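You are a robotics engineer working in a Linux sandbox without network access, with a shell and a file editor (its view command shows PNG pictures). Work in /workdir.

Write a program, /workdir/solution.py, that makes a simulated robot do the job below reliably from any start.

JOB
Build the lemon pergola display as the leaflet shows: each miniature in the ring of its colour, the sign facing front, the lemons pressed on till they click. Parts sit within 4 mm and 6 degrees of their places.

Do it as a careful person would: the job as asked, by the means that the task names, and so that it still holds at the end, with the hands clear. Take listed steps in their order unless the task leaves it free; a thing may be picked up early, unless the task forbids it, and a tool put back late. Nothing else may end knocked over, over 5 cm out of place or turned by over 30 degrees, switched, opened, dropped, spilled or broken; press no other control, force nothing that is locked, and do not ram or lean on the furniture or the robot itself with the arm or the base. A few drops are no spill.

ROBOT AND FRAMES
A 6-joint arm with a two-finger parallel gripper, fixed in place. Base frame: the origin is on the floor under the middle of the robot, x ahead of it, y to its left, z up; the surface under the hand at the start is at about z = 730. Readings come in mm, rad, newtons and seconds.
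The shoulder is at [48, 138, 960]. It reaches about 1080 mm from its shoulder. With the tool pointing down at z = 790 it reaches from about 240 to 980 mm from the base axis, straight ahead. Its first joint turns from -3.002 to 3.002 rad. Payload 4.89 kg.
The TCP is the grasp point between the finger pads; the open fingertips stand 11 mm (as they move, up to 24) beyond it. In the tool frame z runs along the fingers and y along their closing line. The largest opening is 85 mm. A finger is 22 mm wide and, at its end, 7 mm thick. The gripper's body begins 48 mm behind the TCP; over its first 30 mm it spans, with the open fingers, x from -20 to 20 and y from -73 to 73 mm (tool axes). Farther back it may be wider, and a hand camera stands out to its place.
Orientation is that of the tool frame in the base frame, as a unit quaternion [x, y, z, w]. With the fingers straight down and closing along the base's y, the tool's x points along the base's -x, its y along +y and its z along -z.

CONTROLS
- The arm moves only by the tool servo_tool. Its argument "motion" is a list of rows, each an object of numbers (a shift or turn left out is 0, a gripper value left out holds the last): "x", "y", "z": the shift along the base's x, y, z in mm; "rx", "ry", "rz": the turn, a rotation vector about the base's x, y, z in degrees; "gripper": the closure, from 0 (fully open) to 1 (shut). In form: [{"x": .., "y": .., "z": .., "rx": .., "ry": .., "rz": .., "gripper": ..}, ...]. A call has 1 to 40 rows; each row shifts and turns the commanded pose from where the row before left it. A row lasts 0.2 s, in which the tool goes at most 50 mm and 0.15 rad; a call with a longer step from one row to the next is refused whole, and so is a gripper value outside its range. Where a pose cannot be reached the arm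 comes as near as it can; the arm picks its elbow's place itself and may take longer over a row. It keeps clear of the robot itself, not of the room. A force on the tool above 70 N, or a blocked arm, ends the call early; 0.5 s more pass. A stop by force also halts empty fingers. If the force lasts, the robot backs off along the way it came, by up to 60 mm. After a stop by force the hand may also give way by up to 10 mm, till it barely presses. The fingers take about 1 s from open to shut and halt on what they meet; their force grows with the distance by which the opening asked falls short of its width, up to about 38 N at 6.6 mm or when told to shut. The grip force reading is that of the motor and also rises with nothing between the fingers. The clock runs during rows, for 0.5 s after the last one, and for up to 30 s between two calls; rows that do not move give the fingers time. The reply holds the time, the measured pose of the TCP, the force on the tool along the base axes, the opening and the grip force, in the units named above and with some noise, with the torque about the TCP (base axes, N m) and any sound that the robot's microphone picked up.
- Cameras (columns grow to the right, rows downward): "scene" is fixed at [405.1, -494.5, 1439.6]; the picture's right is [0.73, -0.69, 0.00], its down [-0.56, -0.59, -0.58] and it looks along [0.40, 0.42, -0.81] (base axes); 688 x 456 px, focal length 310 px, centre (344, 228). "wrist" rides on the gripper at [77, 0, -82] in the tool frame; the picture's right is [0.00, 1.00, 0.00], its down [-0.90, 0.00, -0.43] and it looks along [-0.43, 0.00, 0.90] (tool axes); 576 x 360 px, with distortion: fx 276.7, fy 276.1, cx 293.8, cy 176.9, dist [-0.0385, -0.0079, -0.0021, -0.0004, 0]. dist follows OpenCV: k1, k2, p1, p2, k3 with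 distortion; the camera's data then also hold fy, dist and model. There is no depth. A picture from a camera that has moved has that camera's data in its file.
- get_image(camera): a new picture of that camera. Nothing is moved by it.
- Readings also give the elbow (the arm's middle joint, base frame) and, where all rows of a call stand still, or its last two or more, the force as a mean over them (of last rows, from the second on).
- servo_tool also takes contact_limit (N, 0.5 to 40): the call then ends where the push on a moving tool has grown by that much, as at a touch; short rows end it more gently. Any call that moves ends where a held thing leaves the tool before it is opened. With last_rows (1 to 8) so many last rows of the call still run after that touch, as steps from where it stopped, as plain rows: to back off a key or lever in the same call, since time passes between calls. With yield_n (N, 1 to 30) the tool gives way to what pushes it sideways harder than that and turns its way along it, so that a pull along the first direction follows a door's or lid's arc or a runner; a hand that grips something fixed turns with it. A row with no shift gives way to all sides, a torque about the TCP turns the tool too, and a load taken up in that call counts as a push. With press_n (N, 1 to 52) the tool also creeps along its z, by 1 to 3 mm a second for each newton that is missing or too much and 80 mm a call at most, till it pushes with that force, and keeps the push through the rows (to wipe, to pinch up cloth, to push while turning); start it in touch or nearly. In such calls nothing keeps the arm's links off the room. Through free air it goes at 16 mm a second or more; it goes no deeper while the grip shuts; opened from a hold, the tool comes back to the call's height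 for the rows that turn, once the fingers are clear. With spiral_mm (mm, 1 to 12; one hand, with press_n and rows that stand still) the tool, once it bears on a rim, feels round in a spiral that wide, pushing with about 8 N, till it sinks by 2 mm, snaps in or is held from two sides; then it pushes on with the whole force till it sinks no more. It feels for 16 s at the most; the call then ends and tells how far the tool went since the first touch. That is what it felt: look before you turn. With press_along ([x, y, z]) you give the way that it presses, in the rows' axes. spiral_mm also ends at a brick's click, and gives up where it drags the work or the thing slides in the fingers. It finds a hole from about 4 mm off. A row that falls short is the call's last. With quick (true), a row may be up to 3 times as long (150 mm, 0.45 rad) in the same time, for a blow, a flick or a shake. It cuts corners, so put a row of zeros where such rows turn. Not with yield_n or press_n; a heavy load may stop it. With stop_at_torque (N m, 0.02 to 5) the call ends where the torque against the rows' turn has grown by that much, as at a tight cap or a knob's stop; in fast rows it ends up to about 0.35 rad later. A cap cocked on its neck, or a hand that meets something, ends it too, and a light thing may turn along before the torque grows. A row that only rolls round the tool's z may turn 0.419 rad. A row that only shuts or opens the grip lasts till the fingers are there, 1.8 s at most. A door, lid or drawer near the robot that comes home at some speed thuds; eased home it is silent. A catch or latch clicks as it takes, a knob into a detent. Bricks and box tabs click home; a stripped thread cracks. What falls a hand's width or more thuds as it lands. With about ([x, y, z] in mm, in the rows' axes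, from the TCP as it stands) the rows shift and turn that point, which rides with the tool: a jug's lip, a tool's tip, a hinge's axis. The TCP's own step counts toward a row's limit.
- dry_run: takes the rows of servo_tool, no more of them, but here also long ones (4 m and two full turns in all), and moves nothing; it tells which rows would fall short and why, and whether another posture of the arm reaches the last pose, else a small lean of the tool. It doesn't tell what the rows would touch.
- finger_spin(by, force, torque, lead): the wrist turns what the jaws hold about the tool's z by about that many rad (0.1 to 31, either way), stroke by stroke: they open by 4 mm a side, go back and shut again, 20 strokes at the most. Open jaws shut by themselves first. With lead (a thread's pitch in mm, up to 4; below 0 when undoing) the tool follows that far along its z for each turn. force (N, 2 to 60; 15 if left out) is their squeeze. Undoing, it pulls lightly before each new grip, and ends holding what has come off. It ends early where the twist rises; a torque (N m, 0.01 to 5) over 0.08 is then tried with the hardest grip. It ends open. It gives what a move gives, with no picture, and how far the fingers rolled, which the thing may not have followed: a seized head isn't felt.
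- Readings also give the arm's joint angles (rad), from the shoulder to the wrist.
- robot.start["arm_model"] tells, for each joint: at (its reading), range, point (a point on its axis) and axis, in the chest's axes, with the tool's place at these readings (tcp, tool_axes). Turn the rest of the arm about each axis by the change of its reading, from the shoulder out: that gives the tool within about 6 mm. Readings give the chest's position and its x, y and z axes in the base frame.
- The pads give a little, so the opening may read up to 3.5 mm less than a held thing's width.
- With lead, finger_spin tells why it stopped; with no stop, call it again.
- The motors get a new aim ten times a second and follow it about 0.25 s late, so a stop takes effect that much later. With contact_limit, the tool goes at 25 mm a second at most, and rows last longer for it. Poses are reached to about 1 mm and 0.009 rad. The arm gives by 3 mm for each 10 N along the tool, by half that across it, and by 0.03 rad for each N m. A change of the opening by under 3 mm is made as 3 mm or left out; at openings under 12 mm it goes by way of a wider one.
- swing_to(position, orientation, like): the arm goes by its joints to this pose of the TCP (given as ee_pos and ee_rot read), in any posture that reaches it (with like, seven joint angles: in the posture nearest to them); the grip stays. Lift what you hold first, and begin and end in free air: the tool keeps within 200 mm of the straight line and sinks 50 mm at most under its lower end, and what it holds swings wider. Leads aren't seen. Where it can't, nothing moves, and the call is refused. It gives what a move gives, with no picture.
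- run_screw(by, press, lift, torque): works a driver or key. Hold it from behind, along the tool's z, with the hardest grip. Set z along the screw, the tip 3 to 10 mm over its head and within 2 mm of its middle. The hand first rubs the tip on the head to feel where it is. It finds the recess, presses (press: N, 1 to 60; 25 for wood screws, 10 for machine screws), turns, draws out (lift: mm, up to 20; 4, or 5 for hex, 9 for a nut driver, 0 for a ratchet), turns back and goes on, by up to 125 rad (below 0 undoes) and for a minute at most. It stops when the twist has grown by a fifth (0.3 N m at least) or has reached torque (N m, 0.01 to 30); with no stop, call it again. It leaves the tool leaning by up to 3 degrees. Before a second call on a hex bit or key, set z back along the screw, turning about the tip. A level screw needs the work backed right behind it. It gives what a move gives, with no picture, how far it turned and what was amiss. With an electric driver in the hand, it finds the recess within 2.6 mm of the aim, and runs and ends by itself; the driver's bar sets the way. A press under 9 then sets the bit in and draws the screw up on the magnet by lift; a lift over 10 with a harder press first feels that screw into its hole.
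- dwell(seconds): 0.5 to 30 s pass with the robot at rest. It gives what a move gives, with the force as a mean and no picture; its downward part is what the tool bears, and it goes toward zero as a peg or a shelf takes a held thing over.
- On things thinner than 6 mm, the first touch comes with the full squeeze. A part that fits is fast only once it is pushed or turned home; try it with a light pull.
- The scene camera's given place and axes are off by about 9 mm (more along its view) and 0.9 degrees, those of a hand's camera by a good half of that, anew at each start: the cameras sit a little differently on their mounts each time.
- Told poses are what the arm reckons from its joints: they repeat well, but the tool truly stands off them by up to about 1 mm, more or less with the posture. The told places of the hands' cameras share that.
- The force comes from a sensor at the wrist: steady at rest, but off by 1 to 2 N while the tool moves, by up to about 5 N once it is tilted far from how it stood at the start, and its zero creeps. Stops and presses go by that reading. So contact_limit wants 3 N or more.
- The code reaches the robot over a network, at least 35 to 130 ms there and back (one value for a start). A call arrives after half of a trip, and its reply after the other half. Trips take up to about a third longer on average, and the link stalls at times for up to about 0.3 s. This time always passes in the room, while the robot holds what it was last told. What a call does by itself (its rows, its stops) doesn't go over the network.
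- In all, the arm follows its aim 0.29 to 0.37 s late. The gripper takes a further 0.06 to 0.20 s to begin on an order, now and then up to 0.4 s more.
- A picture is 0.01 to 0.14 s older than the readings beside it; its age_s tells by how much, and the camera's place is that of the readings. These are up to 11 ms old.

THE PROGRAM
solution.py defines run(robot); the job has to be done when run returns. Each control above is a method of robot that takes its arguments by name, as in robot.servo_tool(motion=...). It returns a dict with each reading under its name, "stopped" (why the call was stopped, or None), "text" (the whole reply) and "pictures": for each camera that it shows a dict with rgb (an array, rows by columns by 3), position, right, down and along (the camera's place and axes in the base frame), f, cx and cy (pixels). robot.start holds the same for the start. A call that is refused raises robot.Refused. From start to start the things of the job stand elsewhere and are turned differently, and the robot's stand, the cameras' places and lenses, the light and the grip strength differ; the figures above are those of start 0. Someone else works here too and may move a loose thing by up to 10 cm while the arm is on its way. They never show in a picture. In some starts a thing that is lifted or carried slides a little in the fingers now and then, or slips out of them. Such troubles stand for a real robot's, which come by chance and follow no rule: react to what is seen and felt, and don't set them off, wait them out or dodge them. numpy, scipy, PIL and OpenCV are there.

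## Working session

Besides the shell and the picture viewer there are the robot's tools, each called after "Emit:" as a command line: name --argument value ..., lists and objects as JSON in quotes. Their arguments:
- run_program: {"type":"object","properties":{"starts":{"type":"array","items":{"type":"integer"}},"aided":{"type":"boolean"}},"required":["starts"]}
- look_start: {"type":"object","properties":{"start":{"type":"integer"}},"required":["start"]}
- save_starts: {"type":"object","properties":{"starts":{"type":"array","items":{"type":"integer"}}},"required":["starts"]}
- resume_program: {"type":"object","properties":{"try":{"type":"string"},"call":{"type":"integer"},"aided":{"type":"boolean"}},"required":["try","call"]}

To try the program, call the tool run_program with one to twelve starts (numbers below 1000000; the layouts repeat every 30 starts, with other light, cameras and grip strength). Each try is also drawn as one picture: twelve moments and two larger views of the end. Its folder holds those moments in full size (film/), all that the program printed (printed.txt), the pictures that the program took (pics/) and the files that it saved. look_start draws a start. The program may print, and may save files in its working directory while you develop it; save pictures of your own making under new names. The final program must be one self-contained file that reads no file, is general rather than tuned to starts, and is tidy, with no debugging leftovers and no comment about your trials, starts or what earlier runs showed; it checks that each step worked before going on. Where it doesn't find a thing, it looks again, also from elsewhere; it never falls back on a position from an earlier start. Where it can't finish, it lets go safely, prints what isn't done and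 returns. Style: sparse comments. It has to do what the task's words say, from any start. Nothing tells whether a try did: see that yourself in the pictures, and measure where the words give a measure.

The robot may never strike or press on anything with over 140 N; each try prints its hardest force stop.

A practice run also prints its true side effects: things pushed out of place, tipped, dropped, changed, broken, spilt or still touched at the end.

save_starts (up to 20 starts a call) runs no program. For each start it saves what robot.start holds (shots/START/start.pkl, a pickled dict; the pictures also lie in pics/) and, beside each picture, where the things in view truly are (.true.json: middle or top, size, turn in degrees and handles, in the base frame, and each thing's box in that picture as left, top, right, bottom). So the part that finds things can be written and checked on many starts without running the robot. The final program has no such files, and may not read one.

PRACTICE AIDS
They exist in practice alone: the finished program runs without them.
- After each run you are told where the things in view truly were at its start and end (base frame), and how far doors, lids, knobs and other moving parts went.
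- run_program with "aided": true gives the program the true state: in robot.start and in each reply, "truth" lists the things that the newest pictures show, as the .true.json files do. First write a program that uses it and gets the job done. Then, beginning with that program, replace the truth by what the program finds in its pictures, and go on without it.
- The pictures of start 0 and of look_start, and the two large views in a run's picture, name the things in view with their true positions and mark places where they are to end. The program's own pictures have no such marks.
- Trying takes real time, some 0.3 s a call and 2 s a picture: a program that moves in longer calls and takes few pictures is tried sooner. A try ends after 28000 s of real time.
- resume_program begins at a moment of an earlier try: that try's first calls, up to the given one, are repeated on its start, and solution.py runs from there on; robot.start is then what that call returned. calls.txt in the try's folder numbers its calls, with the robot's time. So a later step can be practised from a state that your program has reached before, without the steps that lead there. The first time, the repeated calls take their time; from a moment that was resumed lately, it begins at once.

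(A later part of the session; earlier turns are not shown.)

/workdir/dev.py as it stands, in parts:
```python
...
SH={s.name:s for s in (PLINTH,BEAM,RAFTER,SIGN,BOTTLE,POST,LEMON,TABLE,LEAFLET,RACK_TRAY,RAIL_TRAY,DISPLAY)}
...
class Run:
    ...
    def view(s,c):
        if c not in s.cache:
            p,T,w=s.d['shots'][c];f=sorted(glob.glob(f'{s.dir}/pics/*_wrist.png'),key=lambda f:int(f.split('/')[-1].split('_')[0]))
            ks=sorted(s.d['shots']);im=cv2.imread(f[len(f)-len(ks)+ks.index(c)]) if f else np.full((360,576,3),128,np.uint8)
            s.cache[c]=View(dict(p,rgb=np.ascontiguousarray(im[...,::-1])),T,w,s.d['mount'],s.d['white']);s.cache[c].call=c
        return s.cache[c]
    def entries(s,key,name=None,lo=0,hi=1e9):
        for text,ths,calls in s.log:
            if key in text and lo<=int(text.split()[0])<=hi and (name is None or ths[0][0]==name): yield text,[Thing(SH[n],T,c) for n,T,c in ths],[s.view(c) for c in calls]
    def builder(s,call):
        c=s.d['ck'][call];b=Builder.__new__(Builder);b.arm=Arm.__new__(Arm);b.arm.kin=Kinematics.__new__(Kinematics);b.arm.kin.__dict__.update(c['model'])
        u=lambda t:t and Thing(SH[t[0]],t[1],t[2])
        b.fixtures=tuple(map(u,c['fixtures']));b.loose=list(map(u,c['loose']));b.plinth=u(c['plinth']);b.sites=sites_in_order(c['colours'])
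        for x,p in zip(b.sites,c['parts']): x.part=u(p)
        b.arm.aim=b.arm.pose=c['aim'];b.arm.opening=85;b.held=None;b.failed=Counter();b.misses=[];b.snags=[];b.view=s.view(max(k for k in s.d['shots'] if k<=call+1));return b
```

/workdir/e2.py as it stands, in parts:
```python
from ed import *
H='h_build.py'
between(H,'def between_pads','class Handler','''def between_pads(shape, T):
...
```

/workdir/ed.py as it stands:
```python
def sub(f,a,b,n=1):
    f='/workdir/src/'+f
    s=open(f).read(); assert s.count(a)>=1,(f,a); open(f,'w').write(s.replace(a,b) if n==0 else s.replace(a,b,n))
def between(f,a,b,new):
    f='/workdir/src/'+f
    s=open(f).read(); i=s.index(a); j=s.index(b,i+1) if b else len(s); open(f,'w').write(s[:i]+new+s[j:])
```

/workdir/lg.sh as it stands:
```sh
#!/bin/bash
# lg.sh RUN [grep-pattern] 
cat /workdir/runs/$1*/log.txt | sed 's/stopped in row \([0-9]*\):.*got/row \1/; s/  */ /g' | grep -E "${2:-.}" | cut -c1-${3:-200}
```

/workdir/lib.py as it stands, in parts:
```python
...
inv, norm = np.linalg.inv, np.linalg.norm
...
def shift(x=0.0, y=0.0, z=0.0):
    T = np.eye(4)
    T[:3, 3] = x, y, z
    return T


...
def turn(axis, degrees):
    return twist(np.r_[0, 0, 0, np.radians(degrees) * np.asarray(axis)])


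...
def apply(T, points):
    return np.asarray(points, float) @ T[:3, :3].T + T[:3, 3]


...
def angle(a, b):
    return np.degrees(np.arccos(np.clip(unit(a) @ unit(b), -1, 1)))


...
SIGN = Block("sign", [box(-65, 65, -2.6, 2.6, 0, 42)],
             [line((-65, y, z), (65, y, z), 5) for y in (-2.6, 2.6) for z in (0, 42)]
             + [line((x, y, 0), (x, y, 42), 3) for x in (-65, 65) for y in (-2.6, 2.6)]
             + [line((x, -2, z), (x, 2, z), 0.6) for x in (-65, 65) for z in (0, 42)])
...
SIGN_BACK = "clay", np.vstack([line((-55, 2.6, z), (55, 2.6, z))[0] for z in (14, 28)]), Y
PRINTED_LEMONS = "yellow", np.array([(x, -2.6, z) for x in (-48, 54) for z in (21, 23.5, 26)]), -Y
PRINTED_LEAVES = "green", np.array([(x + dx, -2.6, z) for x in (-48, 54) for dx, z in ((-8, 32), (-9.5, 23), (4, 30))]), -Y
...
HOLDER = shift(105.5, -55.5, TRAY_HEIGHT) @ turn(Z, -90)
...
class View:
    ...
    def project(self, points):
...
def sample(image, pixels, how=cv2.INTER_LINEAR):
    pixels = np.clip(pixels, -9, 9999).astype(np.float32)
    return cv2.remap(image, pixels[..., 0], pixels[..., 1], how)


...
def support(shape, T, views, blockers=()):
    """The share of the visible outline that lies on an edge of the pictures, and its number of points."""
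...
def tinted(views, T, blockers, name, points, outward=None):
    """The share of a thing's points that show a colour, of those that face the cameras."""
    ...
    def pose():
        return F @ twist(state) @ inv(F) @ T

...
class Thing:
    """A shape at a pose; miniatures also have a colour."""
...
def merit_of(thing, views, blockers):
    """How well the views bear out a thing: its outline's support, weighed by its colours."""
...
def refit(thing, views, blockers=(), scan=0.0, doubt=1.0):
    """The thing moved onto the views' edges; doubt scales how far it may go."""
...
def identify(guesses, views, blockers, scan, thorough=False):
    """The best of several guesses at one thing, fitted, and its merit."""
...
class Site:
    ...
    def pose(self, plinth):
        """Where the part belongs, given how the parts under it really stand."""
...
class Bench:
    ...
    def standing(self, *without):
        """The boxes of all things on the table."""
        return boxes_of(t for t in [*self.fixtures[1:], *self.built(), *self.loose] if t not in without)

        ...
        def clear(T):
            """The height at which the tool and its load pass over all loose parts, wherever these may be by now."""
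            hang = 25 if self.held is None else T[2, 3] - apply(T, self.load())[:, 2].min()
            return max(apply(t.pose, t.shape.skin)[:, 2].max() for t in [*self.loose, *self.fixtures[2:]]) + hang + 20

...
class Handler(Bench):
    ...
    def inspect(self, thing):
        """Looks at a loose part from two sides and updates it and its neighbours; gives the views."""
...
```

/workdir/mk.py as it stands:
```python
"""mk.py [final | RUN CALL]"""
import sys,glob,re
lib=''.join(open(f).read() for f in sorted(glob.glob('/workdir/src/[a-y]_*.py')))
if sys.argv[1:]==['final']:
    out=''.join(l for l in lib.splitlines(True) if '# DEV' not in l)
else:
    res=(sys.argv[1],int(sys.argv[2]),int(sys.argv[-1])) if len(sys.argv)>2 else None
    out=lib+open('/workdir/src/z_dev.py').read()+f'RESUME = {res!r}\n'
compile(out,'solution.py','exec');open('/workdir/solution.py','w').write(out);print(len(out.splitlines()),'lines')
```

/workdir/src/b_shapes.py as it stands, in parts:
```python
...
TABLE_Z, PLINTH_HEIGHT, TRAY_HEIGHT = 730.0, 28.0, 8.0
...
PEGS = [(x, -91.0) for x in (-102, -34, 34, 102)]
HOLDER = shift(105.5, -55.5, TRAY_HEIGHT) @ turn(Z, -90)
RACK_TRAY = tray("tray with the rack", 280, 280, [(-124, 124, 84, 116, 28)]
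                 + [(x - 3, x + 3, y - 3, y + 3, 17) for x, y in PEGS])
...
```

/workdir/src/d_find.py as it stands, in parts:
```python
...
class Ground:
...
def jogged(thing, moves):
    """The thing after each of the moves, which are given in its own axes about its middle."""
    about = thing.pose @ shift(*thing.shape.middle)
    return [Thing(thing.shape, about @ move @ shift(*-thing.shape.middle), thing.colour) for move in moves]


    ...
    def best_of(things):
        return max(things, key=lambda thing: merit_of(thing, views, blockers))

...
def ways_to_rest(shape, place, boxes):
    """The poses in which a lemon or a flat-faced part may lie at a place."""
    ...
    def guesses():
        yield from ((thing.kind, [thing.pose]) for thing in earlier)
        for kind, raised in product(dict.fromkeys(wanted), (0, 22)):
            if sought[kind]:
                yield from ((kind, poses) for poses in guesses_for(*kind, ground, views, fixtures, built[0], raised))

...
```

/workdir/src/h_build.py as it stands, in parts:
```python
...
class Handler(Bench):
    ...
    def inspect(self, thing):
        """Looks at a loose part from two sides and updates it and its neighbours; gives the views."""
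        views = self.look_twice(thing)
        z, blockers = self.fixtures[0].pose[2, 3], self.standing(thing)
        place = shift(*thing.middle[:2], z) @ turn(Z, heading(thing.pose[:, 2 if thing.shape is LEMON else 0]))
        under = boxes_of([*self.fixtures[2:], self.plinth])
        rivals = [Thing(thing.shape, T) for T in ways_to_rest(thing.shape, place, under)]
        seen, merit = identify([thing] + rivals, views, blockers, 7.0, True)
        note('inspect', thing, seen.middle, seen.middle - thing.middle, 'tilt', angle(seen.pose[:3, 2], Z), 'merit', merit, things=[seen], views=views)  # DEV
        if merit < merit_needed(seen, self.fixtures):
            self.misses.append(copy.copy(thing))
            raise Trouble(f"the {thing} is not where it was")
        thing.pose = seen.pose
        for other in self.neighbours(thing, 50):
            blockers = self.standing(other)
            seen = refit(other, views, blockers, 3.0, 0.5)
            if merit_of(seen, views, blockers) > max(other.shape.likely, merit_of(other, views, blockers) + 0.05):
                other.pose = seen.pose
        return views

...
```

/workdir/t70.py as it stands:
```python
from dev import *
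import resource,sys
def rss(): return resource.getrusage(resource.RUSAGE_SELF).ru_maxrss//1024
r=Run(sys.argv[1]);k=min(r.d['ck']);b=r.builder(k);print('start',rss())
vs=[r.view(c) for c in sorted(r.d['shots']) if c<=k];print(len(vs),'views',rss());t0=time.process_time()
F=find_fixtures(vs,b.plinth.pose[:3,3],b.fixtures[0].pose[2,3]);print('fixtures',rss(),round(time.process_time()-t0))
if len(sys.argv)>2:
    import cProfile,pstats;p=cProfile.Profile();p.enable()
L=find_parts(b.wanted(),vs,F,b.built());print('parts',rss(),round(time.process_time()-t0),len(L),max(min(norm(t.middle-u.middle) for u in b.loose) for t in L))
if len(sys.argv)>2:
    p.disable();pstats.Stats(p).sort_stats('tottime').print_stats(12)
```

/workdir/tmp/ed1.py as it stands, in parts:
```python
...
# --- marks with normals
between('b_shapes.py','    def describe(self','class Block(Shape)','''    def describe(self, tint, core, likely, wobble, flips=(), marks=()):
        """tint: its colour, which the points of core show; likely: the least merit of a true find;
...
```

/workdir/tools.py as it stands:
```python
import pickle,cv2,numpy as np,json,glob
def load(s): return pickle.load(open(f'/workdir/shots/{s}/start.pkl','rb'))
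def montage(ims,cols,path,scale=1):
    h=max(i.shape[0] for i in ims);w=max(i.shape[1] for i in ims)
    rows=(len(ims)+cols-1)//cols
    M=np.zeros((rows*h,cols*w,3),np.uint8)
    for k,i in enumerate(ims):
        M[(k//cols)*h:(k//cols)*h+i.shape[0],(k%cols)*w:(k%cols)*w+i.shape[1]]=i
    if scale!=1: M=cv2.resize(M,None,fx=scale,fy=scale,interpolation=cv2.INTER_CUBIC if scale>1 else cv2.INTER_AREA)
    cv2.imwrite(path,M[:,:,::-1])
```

View /workdir/tmp/a.png

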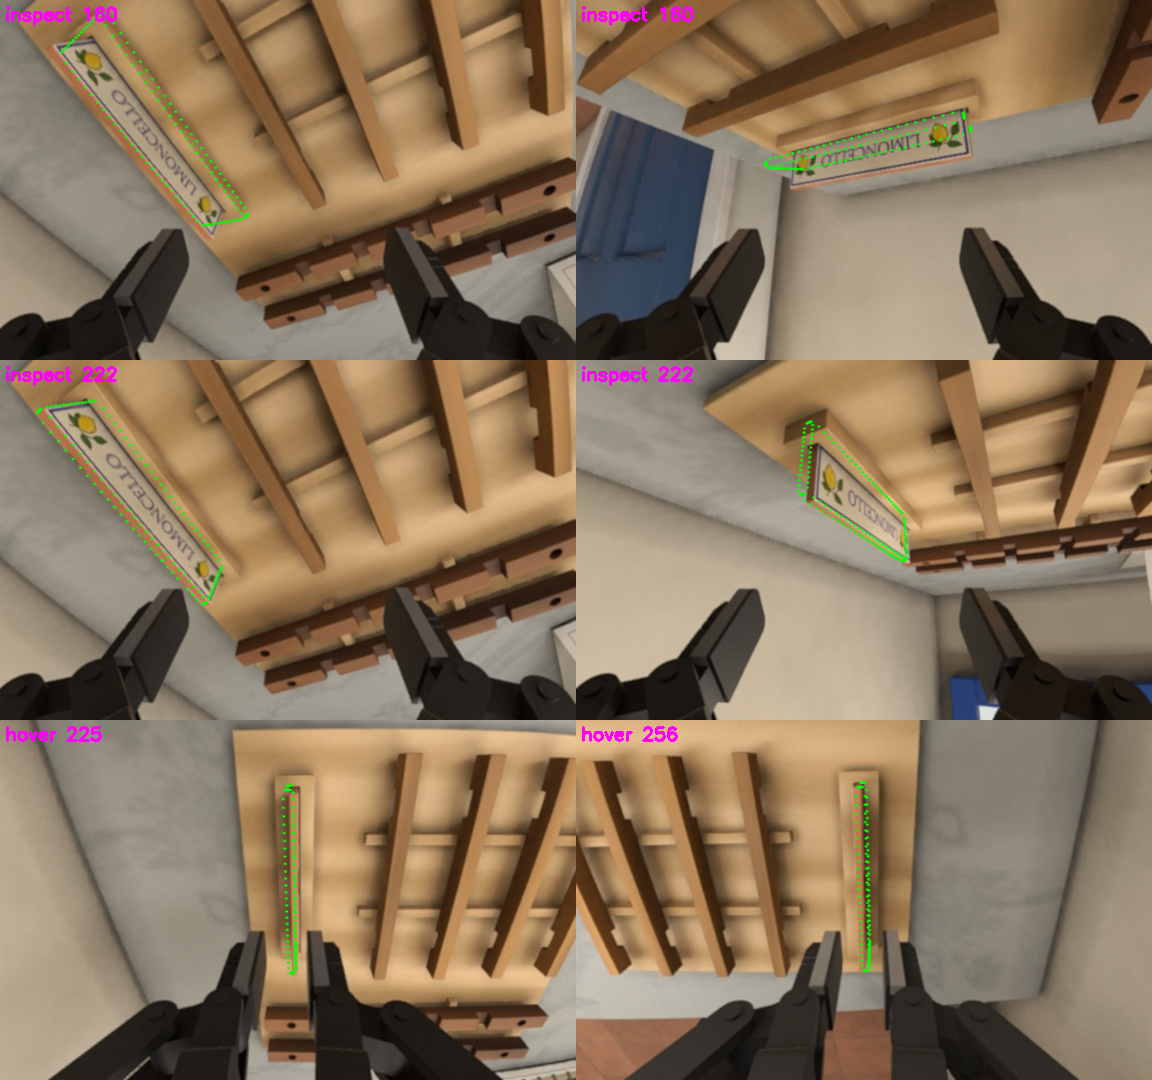

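```bash
cd /workdir && sed -n 120,364p src/d_find.py
```

```text
def find_plinth_again(views, plinth, blockers):
    """The pose of a plinth that may have been shifted, with parts on it; blockers are given in its frame."""
    ground = Ground(plinth[:2, 3] - 330, plinth[:2, 3] + 330, 3.0)
    pale, yaw = ground.blend(views, lambda view: view.log.min(2), plinth[2, 3]), round(heading(plinth[:, 0]))
    seeds = ground.patches(pale, (-130, 130, -80, 80), (-145, 145, -95, 95), range(yaw - 44, yaw + 45, 2), 3, 20, plinth[2, 3])
    fits = [fit(PLINTH, T, nearest_views(views, PLINTH, T), (8, 8, 0.3, 0, 0, 0.04), 10, moved(T, blockers))
            for T in [plinth] + seeds]
    T, merit = max(fits, key=lambda f: f[1])
    if merit < 0.4:
        raise Trouble("the plinth is not to be seen")
    return T


def find_table(views, ground, image, near, z):
    """The table, from its front and side edges in the image of the ground."""
    across, along = (norm(np.gradient(image, axis=k), axis=2) for k in (0, 1))
    x = ground.xy[:, 0, 0]
    front = x[(np.quantile(across[:, 70:-70], 0.3, axis=1) * (x < near[0])).argmax()]
    sides = np.quantile(along[(x > front + 10) & (x < front + 400)], 0.3, axis=0)
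    middle = ground.xy[0, (sides[:-300] + sides[300:]).argmax() + 150, 1]
    return Thing(TABLE, fit(TABLE, shift(front, middle, z), views, (6, 6, 0.1, 0, 0, 0.01), scan=8)[0])


def guess_leaflet(views, ground, where, z):
    """The leaflet's rough pose within a region of the ground, from its two lower rows of drawings."""
    marks = []
    for _, y, height in apply(SLANT, [42 * Z, 128 * Z]):
        pale = ground.blend(views, lambda view: view.log[..., 2], z + height)
        ink = cv2.morphologyEx(pale, cv2.MORPH_BLACKHAT, (ground.disc(48) > 0).astype(np.uint8))
        ink = np.minimum(cv2.filter2D(np.minimum(ink, 0.6), -1, ground.disc(12)), 0.35) * where
        marks += [(ink, (x + dx, y), 1) for x in (-135, 0, 135) for dx in (-12, 12)]
        marks += [(ink, (x, y), -1) for x in (-195, -185, -80, -55, 60, 198)]
    return ground.match(marks, range(-130, -49, 2), z)


def find_fixtures(views, near, z, earlier=()):
    """The table, the leaflet and the two trays, for the bench around the point near."""
    ground = Ground(near[:2] - [400, 800], near[:2] + [520, 800], 4.0)
    image = ground.blend(views, lambda view: view.log, z)
    table = earlier[0] if earlier else find_table(views, ground, image, near, z)
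    front, middle = table.pose[:2, 3]
    top = (ground.xy[..., 0] > front) & (np.abs(ground.xy[..., 1] - middle) < 595)
    back = top & (ground.xy[..., 0] > front + 300) & (norm(ground.xy - near[:2], axis=2) > 160)

    def best(shape, seeds):
        seeds = [(T, 28, 0) for T in seeds] + [(thing.pose, 0, 0.15) for thing in earlier if thing.shape is shape]
        fits = [(*fit(shape, T, nearest_views(views, shape, T), (14, 14, 0.1, 0, 0, 0.04), scan), trust)
                for T, scan, trust in seeds]
        T, merit, _ = max(fits, key=lambda f: f[1] + f[2], default=(None, 0, 0))
        if merit < 0.3:
            raise Trouble(f"the {shape.name} is not to be seen")
        return Thing(shape, T)

    pages = [guess_leaflet(views, ground, back, z)]
    pages += [pages[0] @ turn(Z, a) for a in (-6, -3, 3, 6)]
    warm = image[..., 0] - image[..., 2]
    boards = ground.patches(top * np.clip(warm - np.median(warm[top]), 0, 0.25), (-142, 142, -148, 148),
                            (-165, 165, -170, 170), range(0, 180, 5), 3, 120, z)
    boards = [T @ turn(Z, a) for T in boards for a in range(0, 360, 90)]
    return table, best(LEAFLET, pages), best(RACK_TRAY, boards), best(RAIL_TRAY, boards)


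def resting(shape, place, R, boxes, steepest=0.3):
    """The pose of a shape turned by R with its middle over place, let down onto the boxes along place's x."""
    points = apply(R, shape.skin - shape.middle)
    along = np.linspace(-0.9, 0.9, 41) * points[:, 0].max() * (0.3 if shape is LEMON else 1)
    levels = np.arange(-1, 45, 2.0)
    probes = apply(place, [(x, 0, z) for x in along for z in levels])
    heights = ((distances(boxes, probes) < 0).reshape(len(along), -1) * (levels + 1)).max(1)
    slopes = np.linspace(-steepest, steepest, 61) * (shape is not LEMON)
    centres = (heights - slopes[:, None] * along).max(1)
    k = (centres + np.abs(slopes)).argmin()
    return place @ shift(z=centres[k] - points[:, 2].min()) @ turn(Y, -np.degrees(slopes[k])) @ R @ shift(*-shape.middle)


def merit_of(thing, views, blockers):
    """How well the views bear out a thing: its outline's support, weighed by its colours."""
    shape, T = thing.shape, thing.pose
    bonus = sum(weight * tinted(views, T, blockers, *mark) for weight, *mark in shape.marks)
    patches = [SIGN_BACK, PRINTED_LEMONS] if shape is SIGN and prone(thing) else [(shape.tint or thing.colour, shape.core)]
    colour = max(tinted(views, T, blockers, *patch) for patch in patches)
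    return (support(shape, T, views, blockers)[0] + bonus) * np.clip(2 * colour - 0.5, 0.1, 1)


def merit_needed(thing, fixtures):
    """The least merit of a true find. The floor, the trays' rails and the things at the back look like parts, too."""
    shape, inland = thing.shape, thing.middle[0] - fixtures[0].pose[0, 3]
    needed = shape.likely + np.interp(inland - 12 * (shape is SIGN), (-6, -2, 8, 440, 560), (1, 0.1, 0, 0, 0.2))
    if shape is RAFTER and (distances(fixtures[3].boxes[1:], apply(thing.pose, shape.core)) < 16).mean() > 0.7:
        needed += 0.2
    return needed + 0.12 * (shape is SIGN and prone(thing))


def prone(thing):
    return thing.shape not in (BEAM, RAFTER) and thing.pose[2, 2] < 0.9


def refit(thing, views, blockers=(), scan=0.0, doubt=1.0):
    """The thing moved onto the views' edges; doubt scales how far it may go."""
    shape = thing.shape
    if prone(thing):
        slack = np.r_[6, 6, 6, 0.15, 0.1, 0.1 * (shape is SIGN)] * doubt
    else:
        slack = np.r_[6, 6, 2 if shape is SIGN else 6, shape.wobble] * doubt
    T = fit(shape, thing.pose, views, slack, scan, blockers, placed(thing.pose, thing.middle))[0]
    return Thing(shape, T, thing.colour)


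def jogged(thing, moves):
    """The thing after each of the moves, which are given in its own axes about its middle."""
    about = thing.pose @ shift(*thing.shape.middle)
    return [Thing(thing.shape, about @ move @ shift(*-thing.shape.middle), thing.colour) for move in moves]


def identify(guesses, views, blockers, scan, thorough=False):
    """The best of several guesses at one thing, fitted, and its merit."""
    def best_of(things):
        return max(things, key=lambda thing: merit_of(thing, views, blockers))

    def bettered(thing, moves, reach=0.0):
        return best_of([thing] + [refit(other, views, blockers, reach) for other in jogged(thing, moves)])

    best = best_of(refit(guess, views, blockers, scan) for guess in guesses)
    shape = best.shape
    if shape is SIGN or (thorough and (isinstance(shape, Block) or (shape is POST and prone(best)))):
        # Long parallel edges are easily taken for one another.
        along, up = (Z, X) if shape is POST else (X, Z)
        if thorough:
            best = refit(best_of(jogged(best, [shift(*d * along) for d in range(-60, 61, 2)])), views, blockers)
        best = bettered(best, [shift(*y * Y + z * up) for y in range(-8, 9, 4) for z in (-7, -2, 2, 7)])
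    best = bettered(best, shape.flips, 3.0)
    if shape is SIGN:
        both = jogged(best, [np.eye(4), turn(Y, 180)])
        leaves = [tinted(views, thing.pose, blockers, *PRINTED_LEAVES) for thing in both]
        best = both[int(leaves[1] > leaves[0] + 0.3)]
    if thorough and shape is LEMON:
        # A lemon may lean on an edge at any angle.
        for size in (25, 10):
            best = bettered(best, [turn(X, a) @ turn(Y, b) for a, b in product((-size, 0, size), repeat=2)], 4.0)
    return best, merit_of(best, views, blockers)


def ways_to_rest(shape, place, boxes):
    """The poses in which a lemon or a flat-faced part may lie at a place."""
    if shape is LEMON:
        return [place @ shift(z=TRAY_HEIGHT)] + [resting(shape, place @ turn(Z, yaw), turn(Y, 90), boxes)
                                                 for yaw in range(0, 360, 30)]
    rolls = {BEAM: (0, 30, -30), RAFTER: (0, 90), SIGN: (90, 72, 108, -90, -72, -108)}.get(shape, ())
    turns = [turn(X, roll) for roll in rolls] + [turn(Z, 180) @ turn(X, roll) for roll in rolls if roll < -45]
    poses = [resting(shape, place, R, boxes, steepest) for R in turns for steepest in (0.02, 0.3)]
    return poses[::2] + [T for level, T in zip(poses[::2], poses[1::2]) if angle(T[:3, 0], level[:3, 0]) > 2]


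def guesses_for(shape, colour, ground, views, fixtures, plinth, raised):
    """Where parts of a kind may be: for each spot, the ways in which one could rest there.

    raised is how far above the usual heights to look.
    """
    table_z, boxes = fixtures[0].pose[2, 3], boxes_of([*fixtures[2:], plinth])
    z, upright, lying = table_z + raised, np.eye(4), turn(Y, 90)

    def bars(tint, length, width):
        ridges = []
        for height in (12, 28 - raised / 2):
            dark = -ground.blend(views, lambda view: view.log[..., 2], z + height)
            ridge = cv2.morphologyEx(dark, cv2.MORPH_TOPHAT, (ground.disc(22) > 0).astype(np.uint8))
            ridges.append(np.minimum(ridge, 0.8) * ground.votes(views, tint, z + height))
        x, y = length / 2, width / 2 + raised / 7
        seeds = ground.patches(np.sqrt(np.mean(ridges, 0)), (-x, x, -y, y), (-x - 30, x + 30, -y - 4, y + 4),
                               range(0, 180, 2), 16, 8, table_z)
        # Two bars side by side make a single ridge.
        return seeds + [T @ shift(y=aside) for T in seeds[:8] for aside in (-12, 12) if not raised]

    def spots(tint, heights, radius, count, least):
        return ground.spots(np.min([ground.votes(views, tint, z + h) for h in heights], 0), radius, count, least, table_z)

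    if shape is BOTTLE:
        for T in spots(colour, [106], 7, 2, 0.3):
            yield [resting(shape, T, upright, boxes)]
        for T in spots(colour, [19], 7, 3, 0.4):
            yield [resting(shape, T @ turn(Z, yaw) @ shift(x=-44), lying, boxes) for yaw in range(0, 360, 15)]
    elif shape is POST:
        for T in spots("dark", [55, 100, 145], 5, 7, 0.2):
            yield [T @ shift(z=TRAY_HEIGHT)]
        for T in bars("brown", 156, 14):
            yield [resting(shape, T @ turn(Z, yaw) @ shift(x=15), lying, boxes) for yaw in (0, 180)]
    elif shape is LEMON:
        for T in spots("yellow", [21], 12, 9, 0.3):
            yield ways_to_rest(shape, T, boxes)
    elif shape is SIGN:
        yield [fixtures[3].pose @ HOLDER]
        for T in ground.patches(ground.votes(views, "clay", z + 46), (-65, 65, -3, 3), (-85, 85, -9, 9),
                                range(0, 180, 3), 3, 10, table_z):
            yield [resting(shape, T, upright, boxes)]
        for tint in ("clay", "white"):
            for T in ground.patches(ground.votes(views, tint, z + 10), (-62, 62, -19, 19), (-75, 75, -31, 31),
                                    range(0, 180, 4), 3, 25, table_z):
                yield ways_to_rest(shape, T, boxes)
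    else:
        for T in bars(shape.tint, shape.size[0], 22 if shape is BEAM else 17):
            yield ways_to_rest(shape, T, boxes)


def overlaps(thing, boxes):
    """Whether a thing stands in the boxes by more than the doubt in its place."""
    core = apply(thing.pose, thing.shape.middle + 0.6 * (thing.shape.skin - thing.shape.middle))
    return (distances(boxes, core) < (-4 if thing.shape is SIGN and prone(thing) else 0)).mean() > 0.08


def find_parts(wanted, views, fixtures, built, earlier=(), misses=()):
    """Looks for the wanted parts, given as (shape, colour); gives those that it finds.

    earlier: where parts were seen before; misses: finds that a near look did not bear out.
    """
    def refuted(thing):
        return sum(t.shape is thing.shape and norm(t.middle - thing.middle) < 15 for t in misses)

    def guesses():
        yield from ((thing.kind, [thing.pose]) for thing in earlier)
        for kind, raised in product(dict.fromkeys(wanted), (0, 22)):
            if sought[kind]:
                yield from ((kind, poses) for poses in guesses_for(*kind, ground, views, fixtures, built[0], raised))

    table = fixtures[0].pose[:3, 3]
    ground = Ground(table[:2] - [30, 600], table[:2] + [640, 600], 2.0)
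    sought, known, trays = Counter(wanted), boxes_of(built), boxes_of(fixtures[2:])
    candidates = [(-0.05, thing) for thing in earlier if not refuted(thing)]
    for (shape, colour), poses in guesses():
        if sought[shape, colour] and distances(known, apply(poses[0], shape.middle)[None])[0] > 1:
            near = nearest_views(views, shape, poses[0], 4, known)
            thing, merit = identify([Thing(shape, T, colour) for T in poses], near, known + trays, 9.0)
            margin = merit - merit_needed(thing, fixtures)
            thing.merit = merit  # DEV
            if margin > -0.08:
                candidates.append((margin - 0.15 * refuted(thing), thing))
            if margin > 0.2 and not refuted(thing) and not overlaps(thing, known + boxes_of(fixtures)):
                known = known + thing.boxes
                sought[shape, colour] -= 1
    found, sought = [], Counter(wanted)
    for _, thing in sorted(candidates, key=lambda c: -c[0]):
        if sought[thing.kind] and not overlaps(thing, boxes_of([*fixtures, *built, *found])):
            found.append(thing)
            sought[thing.kind] -= 1
    return found
```

```bash
cd /workdir && cat > t74.py <<'E'
from dev import *
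import sys
for name in sys.argv[1:]:
  r=Run(name)
  for key in ('inspect sign','hover'):
    for text,ths,vs in r.entries(key,'sign'):
        c=int(text.split()[0]);b=r.builder(max(k for k in r.d['ck'] if k<c));s=[t for t in b.loose if t.shape is SIGN][0];bl=b.standing(s)
        print(name,text,'| before tilt',round(angle(s.pose[:3,2],Z)),s.middle)
        if key!='hover': t,m=identify([Thing(SIGN,b.fixtures[3].pose@HOLDER)],vs,bl,7.,True);print('   ident',t.middle,m)
        t=refit(Thing(SIGN,b.fixtures[3].pose@HOLDER),vs,bl,3.)
        P=apply(t.pose,SIGN.core);h=np.vstack([sample(v.hsv,v.project(P)[None])[0] for v in vs])
        print('   holder',t.middle,'merit %.2f sup %.2f'%(merit_of(t,vs,bl),support(SIGN,t.pose,vs,bl)[0]),np.array([tinted(vs,t.pose,bl,*p) for p in (('clay',SIGN.core),SIGN_BACK,PRINTED_LEMONS,PRINTED_LEAVES)]),np.median(h,0))
  print(r.d['white'])
E
python3 t74.py 053_start53 053_start52 053_start50
```

```text
053_start53  160  305.4 inspect sign [708.3 -566.5 762.0] [-0.0 6.8 4.3] tilt 107.61 merit 0.57 | before tilt 1 [ 708.36 -573.34  757.68]
   ident [ 706.25 -573.17  759.22] 0.49763124457689334
   holder [ 707.69 -575.08  757.66] merit 0.79 sup 0.60 [0.98 0.   1.   0.48] [19.23  0.45  0.69]
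053_start53  191  364.7 inspect sign [710.8 -569.7 757.9] [2.9 3.4 -0.6] tilt 105.99 merit 0.49 | before tilt 2 [ 707.98 -573.1   758.56]
   ident [ 706.93 -569.37  759.19] 0.48318819500708415
   holder [ 707.88 -575.39  757.61] merit 0.78 sup 0.59 [0.92 0.   1.   0.47] [19.4   0.46  0.73]
053_start53  222  441.0 inspect sign [707.0 -576.2 755.6] [-1.5 -2.6 3.0] tilt 0.93 merit 0.74 | before tilt 2 [ 708.57 -573.62  752.57]
   ident [ 708.52 -573.69  758.24] 0.7869714917622468
   holder [ 708.59 -573.49  758.15] merit 0.78 sup 0.65 [0.99 0.   0.88 0.18] [18.68  0.49  0.76]
053_start53  253  513.5 inspect sign [708.2 -575.4 756.6] [-0.5 -2.0 3.0] tilt 0.94 merit 0.50 | before tilt 1 [ 708.75 -573.48  753.66]
   ident [ 706.45 -572.76  758.93] 0.6845290805131949
   holder [ 707.96 -574.44  756.82] merit 0.56 sup 0.70 [0.58 0.   0.99 0.32] [19.29  0.39  0.71]
053_start53  163  314.6 hover [-0.0 -0.0 -0.0] merit 0.01 | before tilt 1 [ 708.36 -573.34  757.68]
   holder [ 708.46 -572.88  757.65] merit 0.56 sup 0.56 [1. 0. 0. 0.] [18.54  0.51  0.77]
053_start53  194  373.3 hover [-0.3 0.2 0.2] merit 0.01 | before tilt 2 [ 707.98 -573.1   758.56]
   holder [ 707.91 -572.87  757.8 ] merit 0.63 sup 0.63 [1. 0. 0. 0.] [18.69  0.54  0.7 ]
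053_start53  225  453.1 hover [0.0 -0.1 -0.1] merit 0.07 | before tilt 2 [ 708.57 -573.62  752.57]
   holder [ 708.55 -573.07  757.5 ] merit 0.67 sup 0.67 [1. 0. 0. 0.] [18.6  0.5  0.8]
053_start53  256  522.2 hover [-0.0 -0.0 0.0] merit 0.21 | before tilt 1 [ 708.75 -573.48  753.66]
   holder [ 710.32 -573.3   760.02] merit 0.58 sup 0.58 [1. 0. 0. 0.] [18.8   0.52  0.74]
[255. 254. 232.]
053_start52  159  286.7 inspect sign [739.6 -437.2 759.1] [-0.4 -1.2 -0.4] tilt 4.98 merit 1.00 | before tilt 1 [ 740.05 -436.    759.5 ]
   ident [ 739.64 -437.23  759.19] 0.994471529255258
   holder [ 739.63 -436.78  758.78] merit 0.98 sup 0.75 [1.   0.   1.   0.68] [18.71  0.48  0.66]
053_start52  162  293.6 hover [0.1 0.1 0.0] merit 0.58 | before tilt 1 [ 740.05 -436.    759.5 ]
   holder [ 739.69 -436.24  758.68] merit 0.61 sup 0.61 [1. 0. 0. 0.] [17.24  0.45  0.76]
[167.5 158.5 151. ]
053_start50  182  340.1 inspect sign [751.4 -515.7 759.1] [0.6 -1.4 -1.6] tilt 3.77 merit 0.82 | before tilt 1 [ 750.81 -514.25  760.74]
   ident [ 751.45 -515.66  759.11] 0.8221053976384509
   holder [ 751.24 -515.04  759.16] merit 0.79 sup 0.65 [0.87 0.   0.99 0.24] [18.64  0.42  0.82]
053_start50  185  351.2 hover [0.1 -0.2 -0.2] merit 0.57 | before tilt 1 [ 750.81 -514.25  760.74]
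   holder [ 749.15 -514.91  760.9 ] merit 0.59 sup 0.59 [1. 0. 0. 0.] [18.83  0.44  0.82]
[220. 212. 198.]
```

```bash
cd /workdir && python3 - <<'E'
from ed import *
sub('d_find.py','''    shape = best.shape
    if shape is SIGN or (thorough''','''    shape = best.shape
    if thorough:
        best = best_of([best, refit(guesses[0], views, blockers, 3.0)])
    if shape is SIGN or (thorough''')
sub('d_find.py','''            best = refit(best_of(jogged(best, [shift(*d * along) for d in range(-60, 61, 2)])), views, blockers)
''','''            slid = best_of(jogged(best, [shift(*d * along) for d in range(-60, 61, 2)]))
            best = best_of([refit(slid, views, blockers), best])
''')
E
cat > t75.py <<'E'
from dev import *
import sys,lib
out=[]
lib.note=lambda *a,**k: out.append((a,k))
kind=sys.argv[1]
for d in sorted(sum((glob.glob(f'runs/{p}') for p in sys.argv[2:]),[])):
  try: r=Run(d[5:])
  except Exception: continue
  for text,ths,calls in r.log:
        if 'inspect' not in text or (kind!='all' and ths[0][0]!=kind): continue
        c=int(text.split()[0]);b=r.builder(max(k for k in r.d['ck'] if k<c));old=Thing(SH[ths[0][0]],ths[0][1],ths[0][2])
        s=min((t for t in b.loose if t.kind==old.kind),key=lambda t:norm(t.middle-old.middle));r.cache.clear()
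        vs=[r.view(k) for k in calls];b.look_twice=lambda t:vs
        try: b.inspect(s)
        except Trouble: pass
        new=out[-1][1]['things'][0];m=out[-1][0][-1];hv=''
        H=[x for x in r.log if 'hover' in x[0] and c<int(x[0].split()[0])<=c+5]
        if H: v=[r.view(H[0][2][0])];bl=b.standing(s);hv=[round(float(merit_of(refit(t,vs+v,bl,doubt=.3),v,bl)),2) for t in (old,new)]
        if kind!='all' or norm(new.middle-old.middle)>1: print(d[5:],c,old,text.split()[-1],'-> %.2f'%m,new.middle-old.middle,'tilt %.0f %.0f'%tuple(angle(t.pose[:3,2],Z) for t in (old,new)),hv,flush=True)
E
time python3 t75.py sign '05*'
```

```text
050_start30 167 sign 0.86 -> 0.86 [0. 0. 0.] tilt 1 1 [0.59, 0.59]
050_start31 162 sign 0.89 -> 0.89 [-0.  0.  0.] tilt 4 4 [0.6, 0.6]
050_start32 158 sign 0.92 -> 0.92 [-0.    0.15 -0.03] tilt 5 5 [0.6, 0.6]
050_start33 153 sign 0.94 -> 0.94 [0. 0. 0.] tilt 4 4 [0.62, 0.62]
050_start34 158 sign 0.83 -> 0.85 [ 0.76 -0.68  0.05] tilt 1 1 [0.08, 0.06]
050_start34 189 sign 0.85 -> 0.85 [-0.01 -0.03 -0.  ] tilt 3 3 [0.52, 0.52]
050_start35 166 sign 0.95 -> 0.95 [0.01 0.18 0.02] tilt 6 5 [0.58, 0.56]
051_start36 161 sign 1.02 -> 1.02 [-0.   -0.01  0.  ] tilt 4 4 [0.56, 0.56]
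051_start40 180 sign 1.01 -> 1.02 [-0.01 -0.07 -0.  ] tilt 4 4 [0.66, 0.66]
051_start43 177 sign 0.90 -> 0.90 [0. 0. 0.] tilt 5 5 [0.63, 0.63]
051_start44 201 sign 1.06 -> 1.05 [ 0.15 -0.08  0.07] tilt 6 6 [0.67, 0.62]
052_start37 195 sign 1.07 -> 1.07 [0. 0. 0.] tilt 5 5 [0.64, 0.64]
052_start38 209 sign 0.94 -> 0.95 [ 0.07  0.07 -0.  ] tilt 4 3 [0.51, 0.52]
052_start39 216 sign 0.93 -> 0.93 [0. 0. 0.] tilt 3 3 [0.62, 0.62]
052_start42 164 sign 0.81 -> 0.81 [0. 0. 0.] tilt 5 5 [0.66, 0.66]
052_start45 180 sign 0.91 -> 0.91 [0. 0. 0.] tilt 4 4 [0.62, 0.62]
052_start46 156 sign 0.94 -> 0.95 [ 0.04  0.27 -0.01] tilt 4 4 [0.61, 0.62]
053_start48 162 sign 0.97 -> 0.98 [ 0.    0.22 -0.01] tilt 4 4 [0.64, 0.62]
053_start49 169 sign 0.93 -> 0.93 [ 0.02  0.2  -0.04] tilt 4 4 [0.63, 0.62]
053_start50 182 sign 0.82 -> 0.82 [0. 0. 0.] tilt 4 4 [0.57, 0.57]
053_start51 179 sign 0.89 -> 0.89 [0. 0. 0.] tilt 5 5 [0.7, 0.7]
053_start52 159 sign 1.00 -> 1.00 [0. 0. 0.] tilt 5 5 [0.58, 0.58]
053_start53 160 sign 0.57 -> 0.78 [ -0.85 -10.96  -4.12] tilt 108 9 [0.01, 0.24]
053_start53 191 sign 0.49 -> 0.79 [-2.99 -5.91 -0.23] tilt 106 3 [0.01, 0.36]
053_start53 222 sign 0.74 -> 0.74 [0. 0. 0.] tilt 1 1 [0.07, 0.07]
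053_start53 253 sign 0.50 -> 0.50 [ 0.    0.01 -0.01] tilt 1 1 [0.21, 0.21]
real	0m47.920s
user	1m5.995s
sys	0m0.490s
```

```bash
cd /workdir && python3 - <<'E'
from ed import *
sub('b_shapes.py','''HOLDER = shift(105.5, -55.5, TRAY_HEIGHT) @ turn(Z, -90)
''','''IN_HOLDER = [shift(105.5, -55.5, TRAY_HEIGHT + 5) @ turn(Z, -90) @ turn(X, lean) @ shift(z=-5) for lean in (0, -5, 5)]
''')
sub('d_find.py','''        yield [fixtures[3].pose @ HOLDER]
''','''        yield [fixtures[3].pose @ T for T in IN_HOLDER]
''')
sub('h_build.py','''        rivals = [Thing(thing.shape, T) for T in ways_to_rest(thing.shape, place, under)]
''','''        rivals = [Thing(thing.shape, T) for T in ways_to_rest(thing.shape, place, under)]
        if thing.shape is SIGN:
            rivals += [refit(Thing(SIGN, self.fixtures[3].pose @ T), views, blockers, 3.0) for T in IN_HOLDER]
''')
sub('d_find.py','''        best = best_of([best, refit(guesses[0], views, blockers, 3.0)])
''','''        best = best_of([best] + [refit(guess, views, blockers, 3.0) for guess in (guesses[0], best_of(guesses))])
''')
E
grep -n "HOLDER" src/*.py; time python3 t75.py sign '050_start3[04]' '053_start5[23]'
```

```text
src/b_shapes.py:149:IN_HOLDER = [shift(105.5, -55.5, TRAY_HEIGHT + 5) @ turn(Z, -90) @ turn(X, lean) @ shift(z=-5) for lean in (0, -5, 5)]
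src/d_find.py:314:        yield [fixtures[3].pose @ T for T in IN_HOLDER]
src/h_build.py:41:            rivals += [refit(Thing(SIGN, self.fixtures[3].pose @ T), views, blockers, 3.0) for T in IN_HOLDER]
050_start30 167 sign 0.86 -> 0.87 [-0.1  -0.39  0.02] tilt 1 2 [0.59, 0.63]
050_start34 158 sign 0.83 -> 0.92 [1.35 2.92 3.89] tilt 1 0 [0.08, 0.58]
050_start34 189 sign 0.85 -> 0.85 [-0.01 -0.24  0.  ] tilt 3 4 [0.52, 0.48]
053_start52 159 sign 1.00 -> 1.00 [-0.02  0.   -0.11] tilt 5 5 [0.58, 0.58]
053_start53 160 sign 0.57 -> 0.80 [-0.7  -8.81 -4.24] tilt 108 4 [0.01, 0.56]
053_start53 191 sign 0.49 -> 0.79 [-2.99 -5.91 -0.23] tilt 106 3 [0.01, 0.36]
053_start53 222 sign 0.74 -> 0.80 [1.45 2.34 2.72] tilt 1 4 [0.07, 0.66]
053_start53 253 sign 0.50 -> 0.82 [-0.49 -1.06  1.69] tilt 1 10 [0.21, 0.52]
real	0m18.381s
user	0m26.651s
sys	0m0.235s
```

```bash
cd /workdir && time python3 t75.py all '052_start3*' '053_start5[13]'; cat exp3.py; python3 t70.py 053_start53 | tail -25
```

```text
053_start53 160 sign 0.57 -> 0.80 [-0.7  -8.81 -4.24] tilt 108 4 [0.01, 0.56]
053_start53 191 sign 0.49 -> 0.79 [-2.99 -5.91 -0.23] tilt 106 3 [0.01, 0.36]
053_start53 222 sign 0.74 -> 0.80 [1.45 2.34 2.72] tilt 1 4 [0.07, 0.66]
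053_start53 253 sign 0.50 -> 0.82 [-0.49 -1.06  1.69] tilt 1 10 [0.21, 0.52]

_adv=Builder.advance
class Done(Exception): pass
def _advance(self, site):
    if sum(bool(s.part) for s in self.sites) >= UPTO: raise Done()
    _adv(self, site)
Builder.advance=_advance
_bld=Builder.build
def _build2(self):
    try: _bld(self)
    except Done: pass
Builder.build=_build2
start 114
14 views 238
fixtures 319 4
parts 379 77 20 0.18788100140141864
real	2m52.066s
user	4m26.727s
sys	0m2.035s
```

```bash
cd /workdir && python3 mk.py 036_start25 258 && cat exp3.py >> solution.py && echo "UPTO=6;MAX_TROUBLES=5" >> solution.py; ./lg.sh 036_start25 'sign|TROUBLE|checkp' 130 | tail -22
```

```text
2302 lines
 187 357.2 --- checkpoint 4 cpu 71.39
 213 403.4 --- checkpoint 5 cpu 73.66
 217 414.2 inspect sign [557.1 -480.8 758.7] [-0.1 -1.3 -0.7] tilt 5.74 merit 0.84
 224 431.2 TROUBLE the arm was stopped on its way (stopped in row 7: the held thing left the tool; the commanded pose is now the m
 258 498.4 --- checkpoint 5 cpu 157.77
 262 533.7 inspect sign [561.5 -411.7 781.6] [-0.0 5.8 4.5] tilt 5.10 merit 0.04
 262 533.7 TROUBLE the sign is not where it was
 296 601.9 --- checkpoint 5 cpu 246.55
 300 638.9 inspect sign [758.4 -448.7 760.2] [-10.7 -2.7 -0.9] tilt 4.44 merit 0.08
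 300 638.9 TROUBLE the sign is not where it was
 334 709.5 --- checkpoint 5 cpu 354.84
 338 744.9 inspect sign [536.0 -403.9 775.0] [-6.0 7.5 0.8] tilt 6.42 merit 0.27
 338 744.9 TROUBLE the sign is not where it was
 372 815.9 --- checkpoint 5 cpu 442.01
 376 852.8 inspect sign [748.5 -460.7 771.8] [-11.8 3.1 -0.9] tilt 7.20 merit 0.28
 376 852.8 TROUBLE the sign is not where it was
 410 924.8 --- checkpoint 5 cpu 529.33
 414 958.8 inspect sign [769.4 -388.9 760.5] [-3.3 -52.7 -4.4] tilt 13.39 merit 0.36
 417 967.0 TROUBLE the sign is not where it was
 451 1035.8 --- checkpoint 5 cpu 622.46
 455 1073.7 inspect sign [401.4 234.2 752.7] [3.0 33.6 3.2] tilt 8.84 merit 0.35
 455 1073.7 TROUBLE the sign is not where it was
```

Emit:
resume_program --try "036_start25" --call 258

```text
start 25: the program ran to its end; ended at 1121 s after 228 calls; force stops 0; side effects: pg lemon3 on the floor; picture: runs/054_start25/film.png
truly, at the start (base frame, mm): tiled pergola plinth middle [605.0, -33.0, 744.0], turned 156.0 degrees; chestnut post middle [681.0, 380.0, 831.0], turned -89.0 degrees; chestnut post middle [681.0, 312.0, 831.0], turned -89.0 degrees; chestnut post middle [682.0, 244.0, 831.0], turned -89.0 degrees; chestnut post middle [683.0, 176.0, 831.0], turned -89.0 degrees; notched beam middle [799.0, -407.0, 738.0], turned 88.0 degrees; notched beam middle [706.0, -382.0, 754.0], turned -94.0 degrees; pergola rafter middle [602.0, -221.0, 744.0], turned -107.0 degrees; pergola rafter middle [568.0, -309.0, 754.0], turned -94.0 degrees; pergola rafter middle [545.0, -366.0, 754.0], turned 87.0 degrees; pergola rafter middle [562.0, -409.0, 754.0], turned -94.0 degrees; lemon display miniature middle [587.0, 220.0, 789.0], turned -76.0 degrees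; melon display miniature middle [586.0, 391.0, 789.0], turned -109.0 degrees; pistachio display miniature middle [588.0, 163.0, 789.0], turned -65.0 degrees; aniseed display miniature middle [587.0, 277.0, 789.0], turned -87.0 degrees; berry display miniature middle [586.0, 334.0, 789.0], turned -98.0 degrees
truly, at the end (base frame, mm): tiled pergola plinth middle [605.0, -33.0, 744.0], turned 156.0 degrees; chestnut post middle [681.0, 380.0, 831.0], turned -89.0 degrees; chestnut post middle [681.0, 312.0, 831.0], turned -89.0 degrees; chestnut post middle [682.0, 244.0, 831.0], turned -89.0 degrees; chestnut post middle [683.0, 176.0, 831.0], turned -89.0 degrees; notched beam middle [799.0, -407.0, 738.0], turned 88.0 degrees; notched beam middle [706.0, -383.0, 754.0], turned -93.0 degrees; pergola rafter middle [602.0, -221.0, 744.0], turned -107.0 degrees; pergola rafter middle [568.0, -309.0, 754.0], turned -93.0 degrees; pergola rafter middle [546.0, -364.0, 754.0], turned 84.0 degrees; pergola rafter middle [569.0, -387.0, 751.0], turned -141.0 degrees; lemon display miniature middle [682.0, -72.0, 801.0], turned -105.0 degrees; melon display miniature middle [642.0, -54.0, 801.0], turned -147.0 degrees; pistachio display miniature middle [603.0, -38.0, 801.0], turned -90.0 degrees; aniseed display miniature middle [563.0, -19.0, 801.0], turned -113.0 degrees; berry display miniature middle [524.0, -3.0, 801.0], turned -137.0 degrees
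Not placed: 1 x sign, 4 x post, 2 x beam, 4 x rafter, 4 x lemon; the fingers met something on their way to the sign.
calls 486 cpu 596
```

```bash
cd /workdir && ./lg.sh 054_start25 . 170 | grep -v creep | tail -60
```

```text
 260 499.7 --- checkpoint 5 cpu 0.64
 264 507.7 inspect sign [561.9 -431.1 748.2] [0.5 -13.6 -28.9] tilt 108.81 merit 0.70
 268 513.8 inspect rafter [561.3 -405.7 752.7] [0.5 2.4 -2.9] tilt 13.65 merit 0.27
 268 513.8 TROUBLE the rafter is not where it was
 302 584.5 surveyed 14 15 [-0.1 -0.0 -0.2]
 302 584.5 --- checkpoint 5 cpu 134.33
 306 620.2 inspect sign [561.2 -431.0 748.2] [-0.4 0.7 0.3] tilt 108.90 merit 0.65
 306 620.2 stage sign 10.85 tilts 0.54 0.00 open 56 [-0.0 20.2 21.0] to [581.8 346.9 761.0]
 309 628.0 hover [0.3 -0.0 -0.1] merit 0.58
 311 633.8 TROUBLE the fingers met something on their way to the sign
 345 701.4 surveyed 14 15 [0.2 0.1 0.1]
 345 701.4 --- checkpoint 5 cpu 247.17
 349 737.3 inspect sign [561.7 -431.2 748.2] [0.1 0.4 0.4] tilt 71.19 merit 0.66
 349 737.3 stage sign 12.46 tilts 15.67 15.00 open 49 [-50.9 22.3 21.0] to [730.4 90.9 755.4]
 352 745.2 hover [-0.5 0.1 0.1] merit 0.58
 354 751.3 TROUBLE the fingers met something on their way to the sign
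 388 820.1 surveyed 14 15 [0.0 -0.2 0.0]
 388 820.1 --- checkpoint 5 cpu 361.56
 392 855.8 inspect sign [561.2 -431.3 748.1] [-0.5 0.4 0.1] tilt 71.15 merit 0.65
 392 855.8 stage sign 16.53 tilts 15.61 15.00 open 49 [-57.9 22.3 21.0] to [737.4 90.9 755.4]
 395 865.2 hover [-0.2 0.1 -0.0] merit 0.56
 397 871.1 TROUBLE the fingers met something on their way to the sign
 431 940.5 surveyed 14 15 [0.1 0.0 0.0]
 431 940.5 --- checkpoint 5 cpu 485.28
 435 977.3 inspect sign [561.6 -431.0 748.2] [0.2 0.4 0.0] tilt 71.17 merit 0.64
 435 977.3 stage sign 16.52 tilts 14.37 15.00 open 56 [-6.1 22.3 21.0] to [587.2 350.0 762.8]
 438 984.7 hover [0.0 -0.1 -0.1] merit 0.61
 440 990.5 TROUBLE the fingers met something on their way to the sign
 474 1057.8 surveyed 14 15 [-0.1 -0.0 -0.2]
 474 1057.8 --- checkpoint 5 cpu 590.77
 478 1093.0 inspect sign [561.5 -431.1 748.2] [0.4 2.5 -9.6] tilt 71.05 merit 0.66
 478 1093.0 stage sign 20.58 tilts 15.59 15.00 open 49 [-57.9 22.3 21.0] to [525.5 171.2 762.8]
 481 1102.7 hover [-0.1 0.0 -0.0] merit 0.60
 483 1108.1 shut 20.10 [-6.1 8.9 24.4] [1.4 1.2 14.9]
 485 1113.6 TROUBLE the fingers did not close on the sign
```

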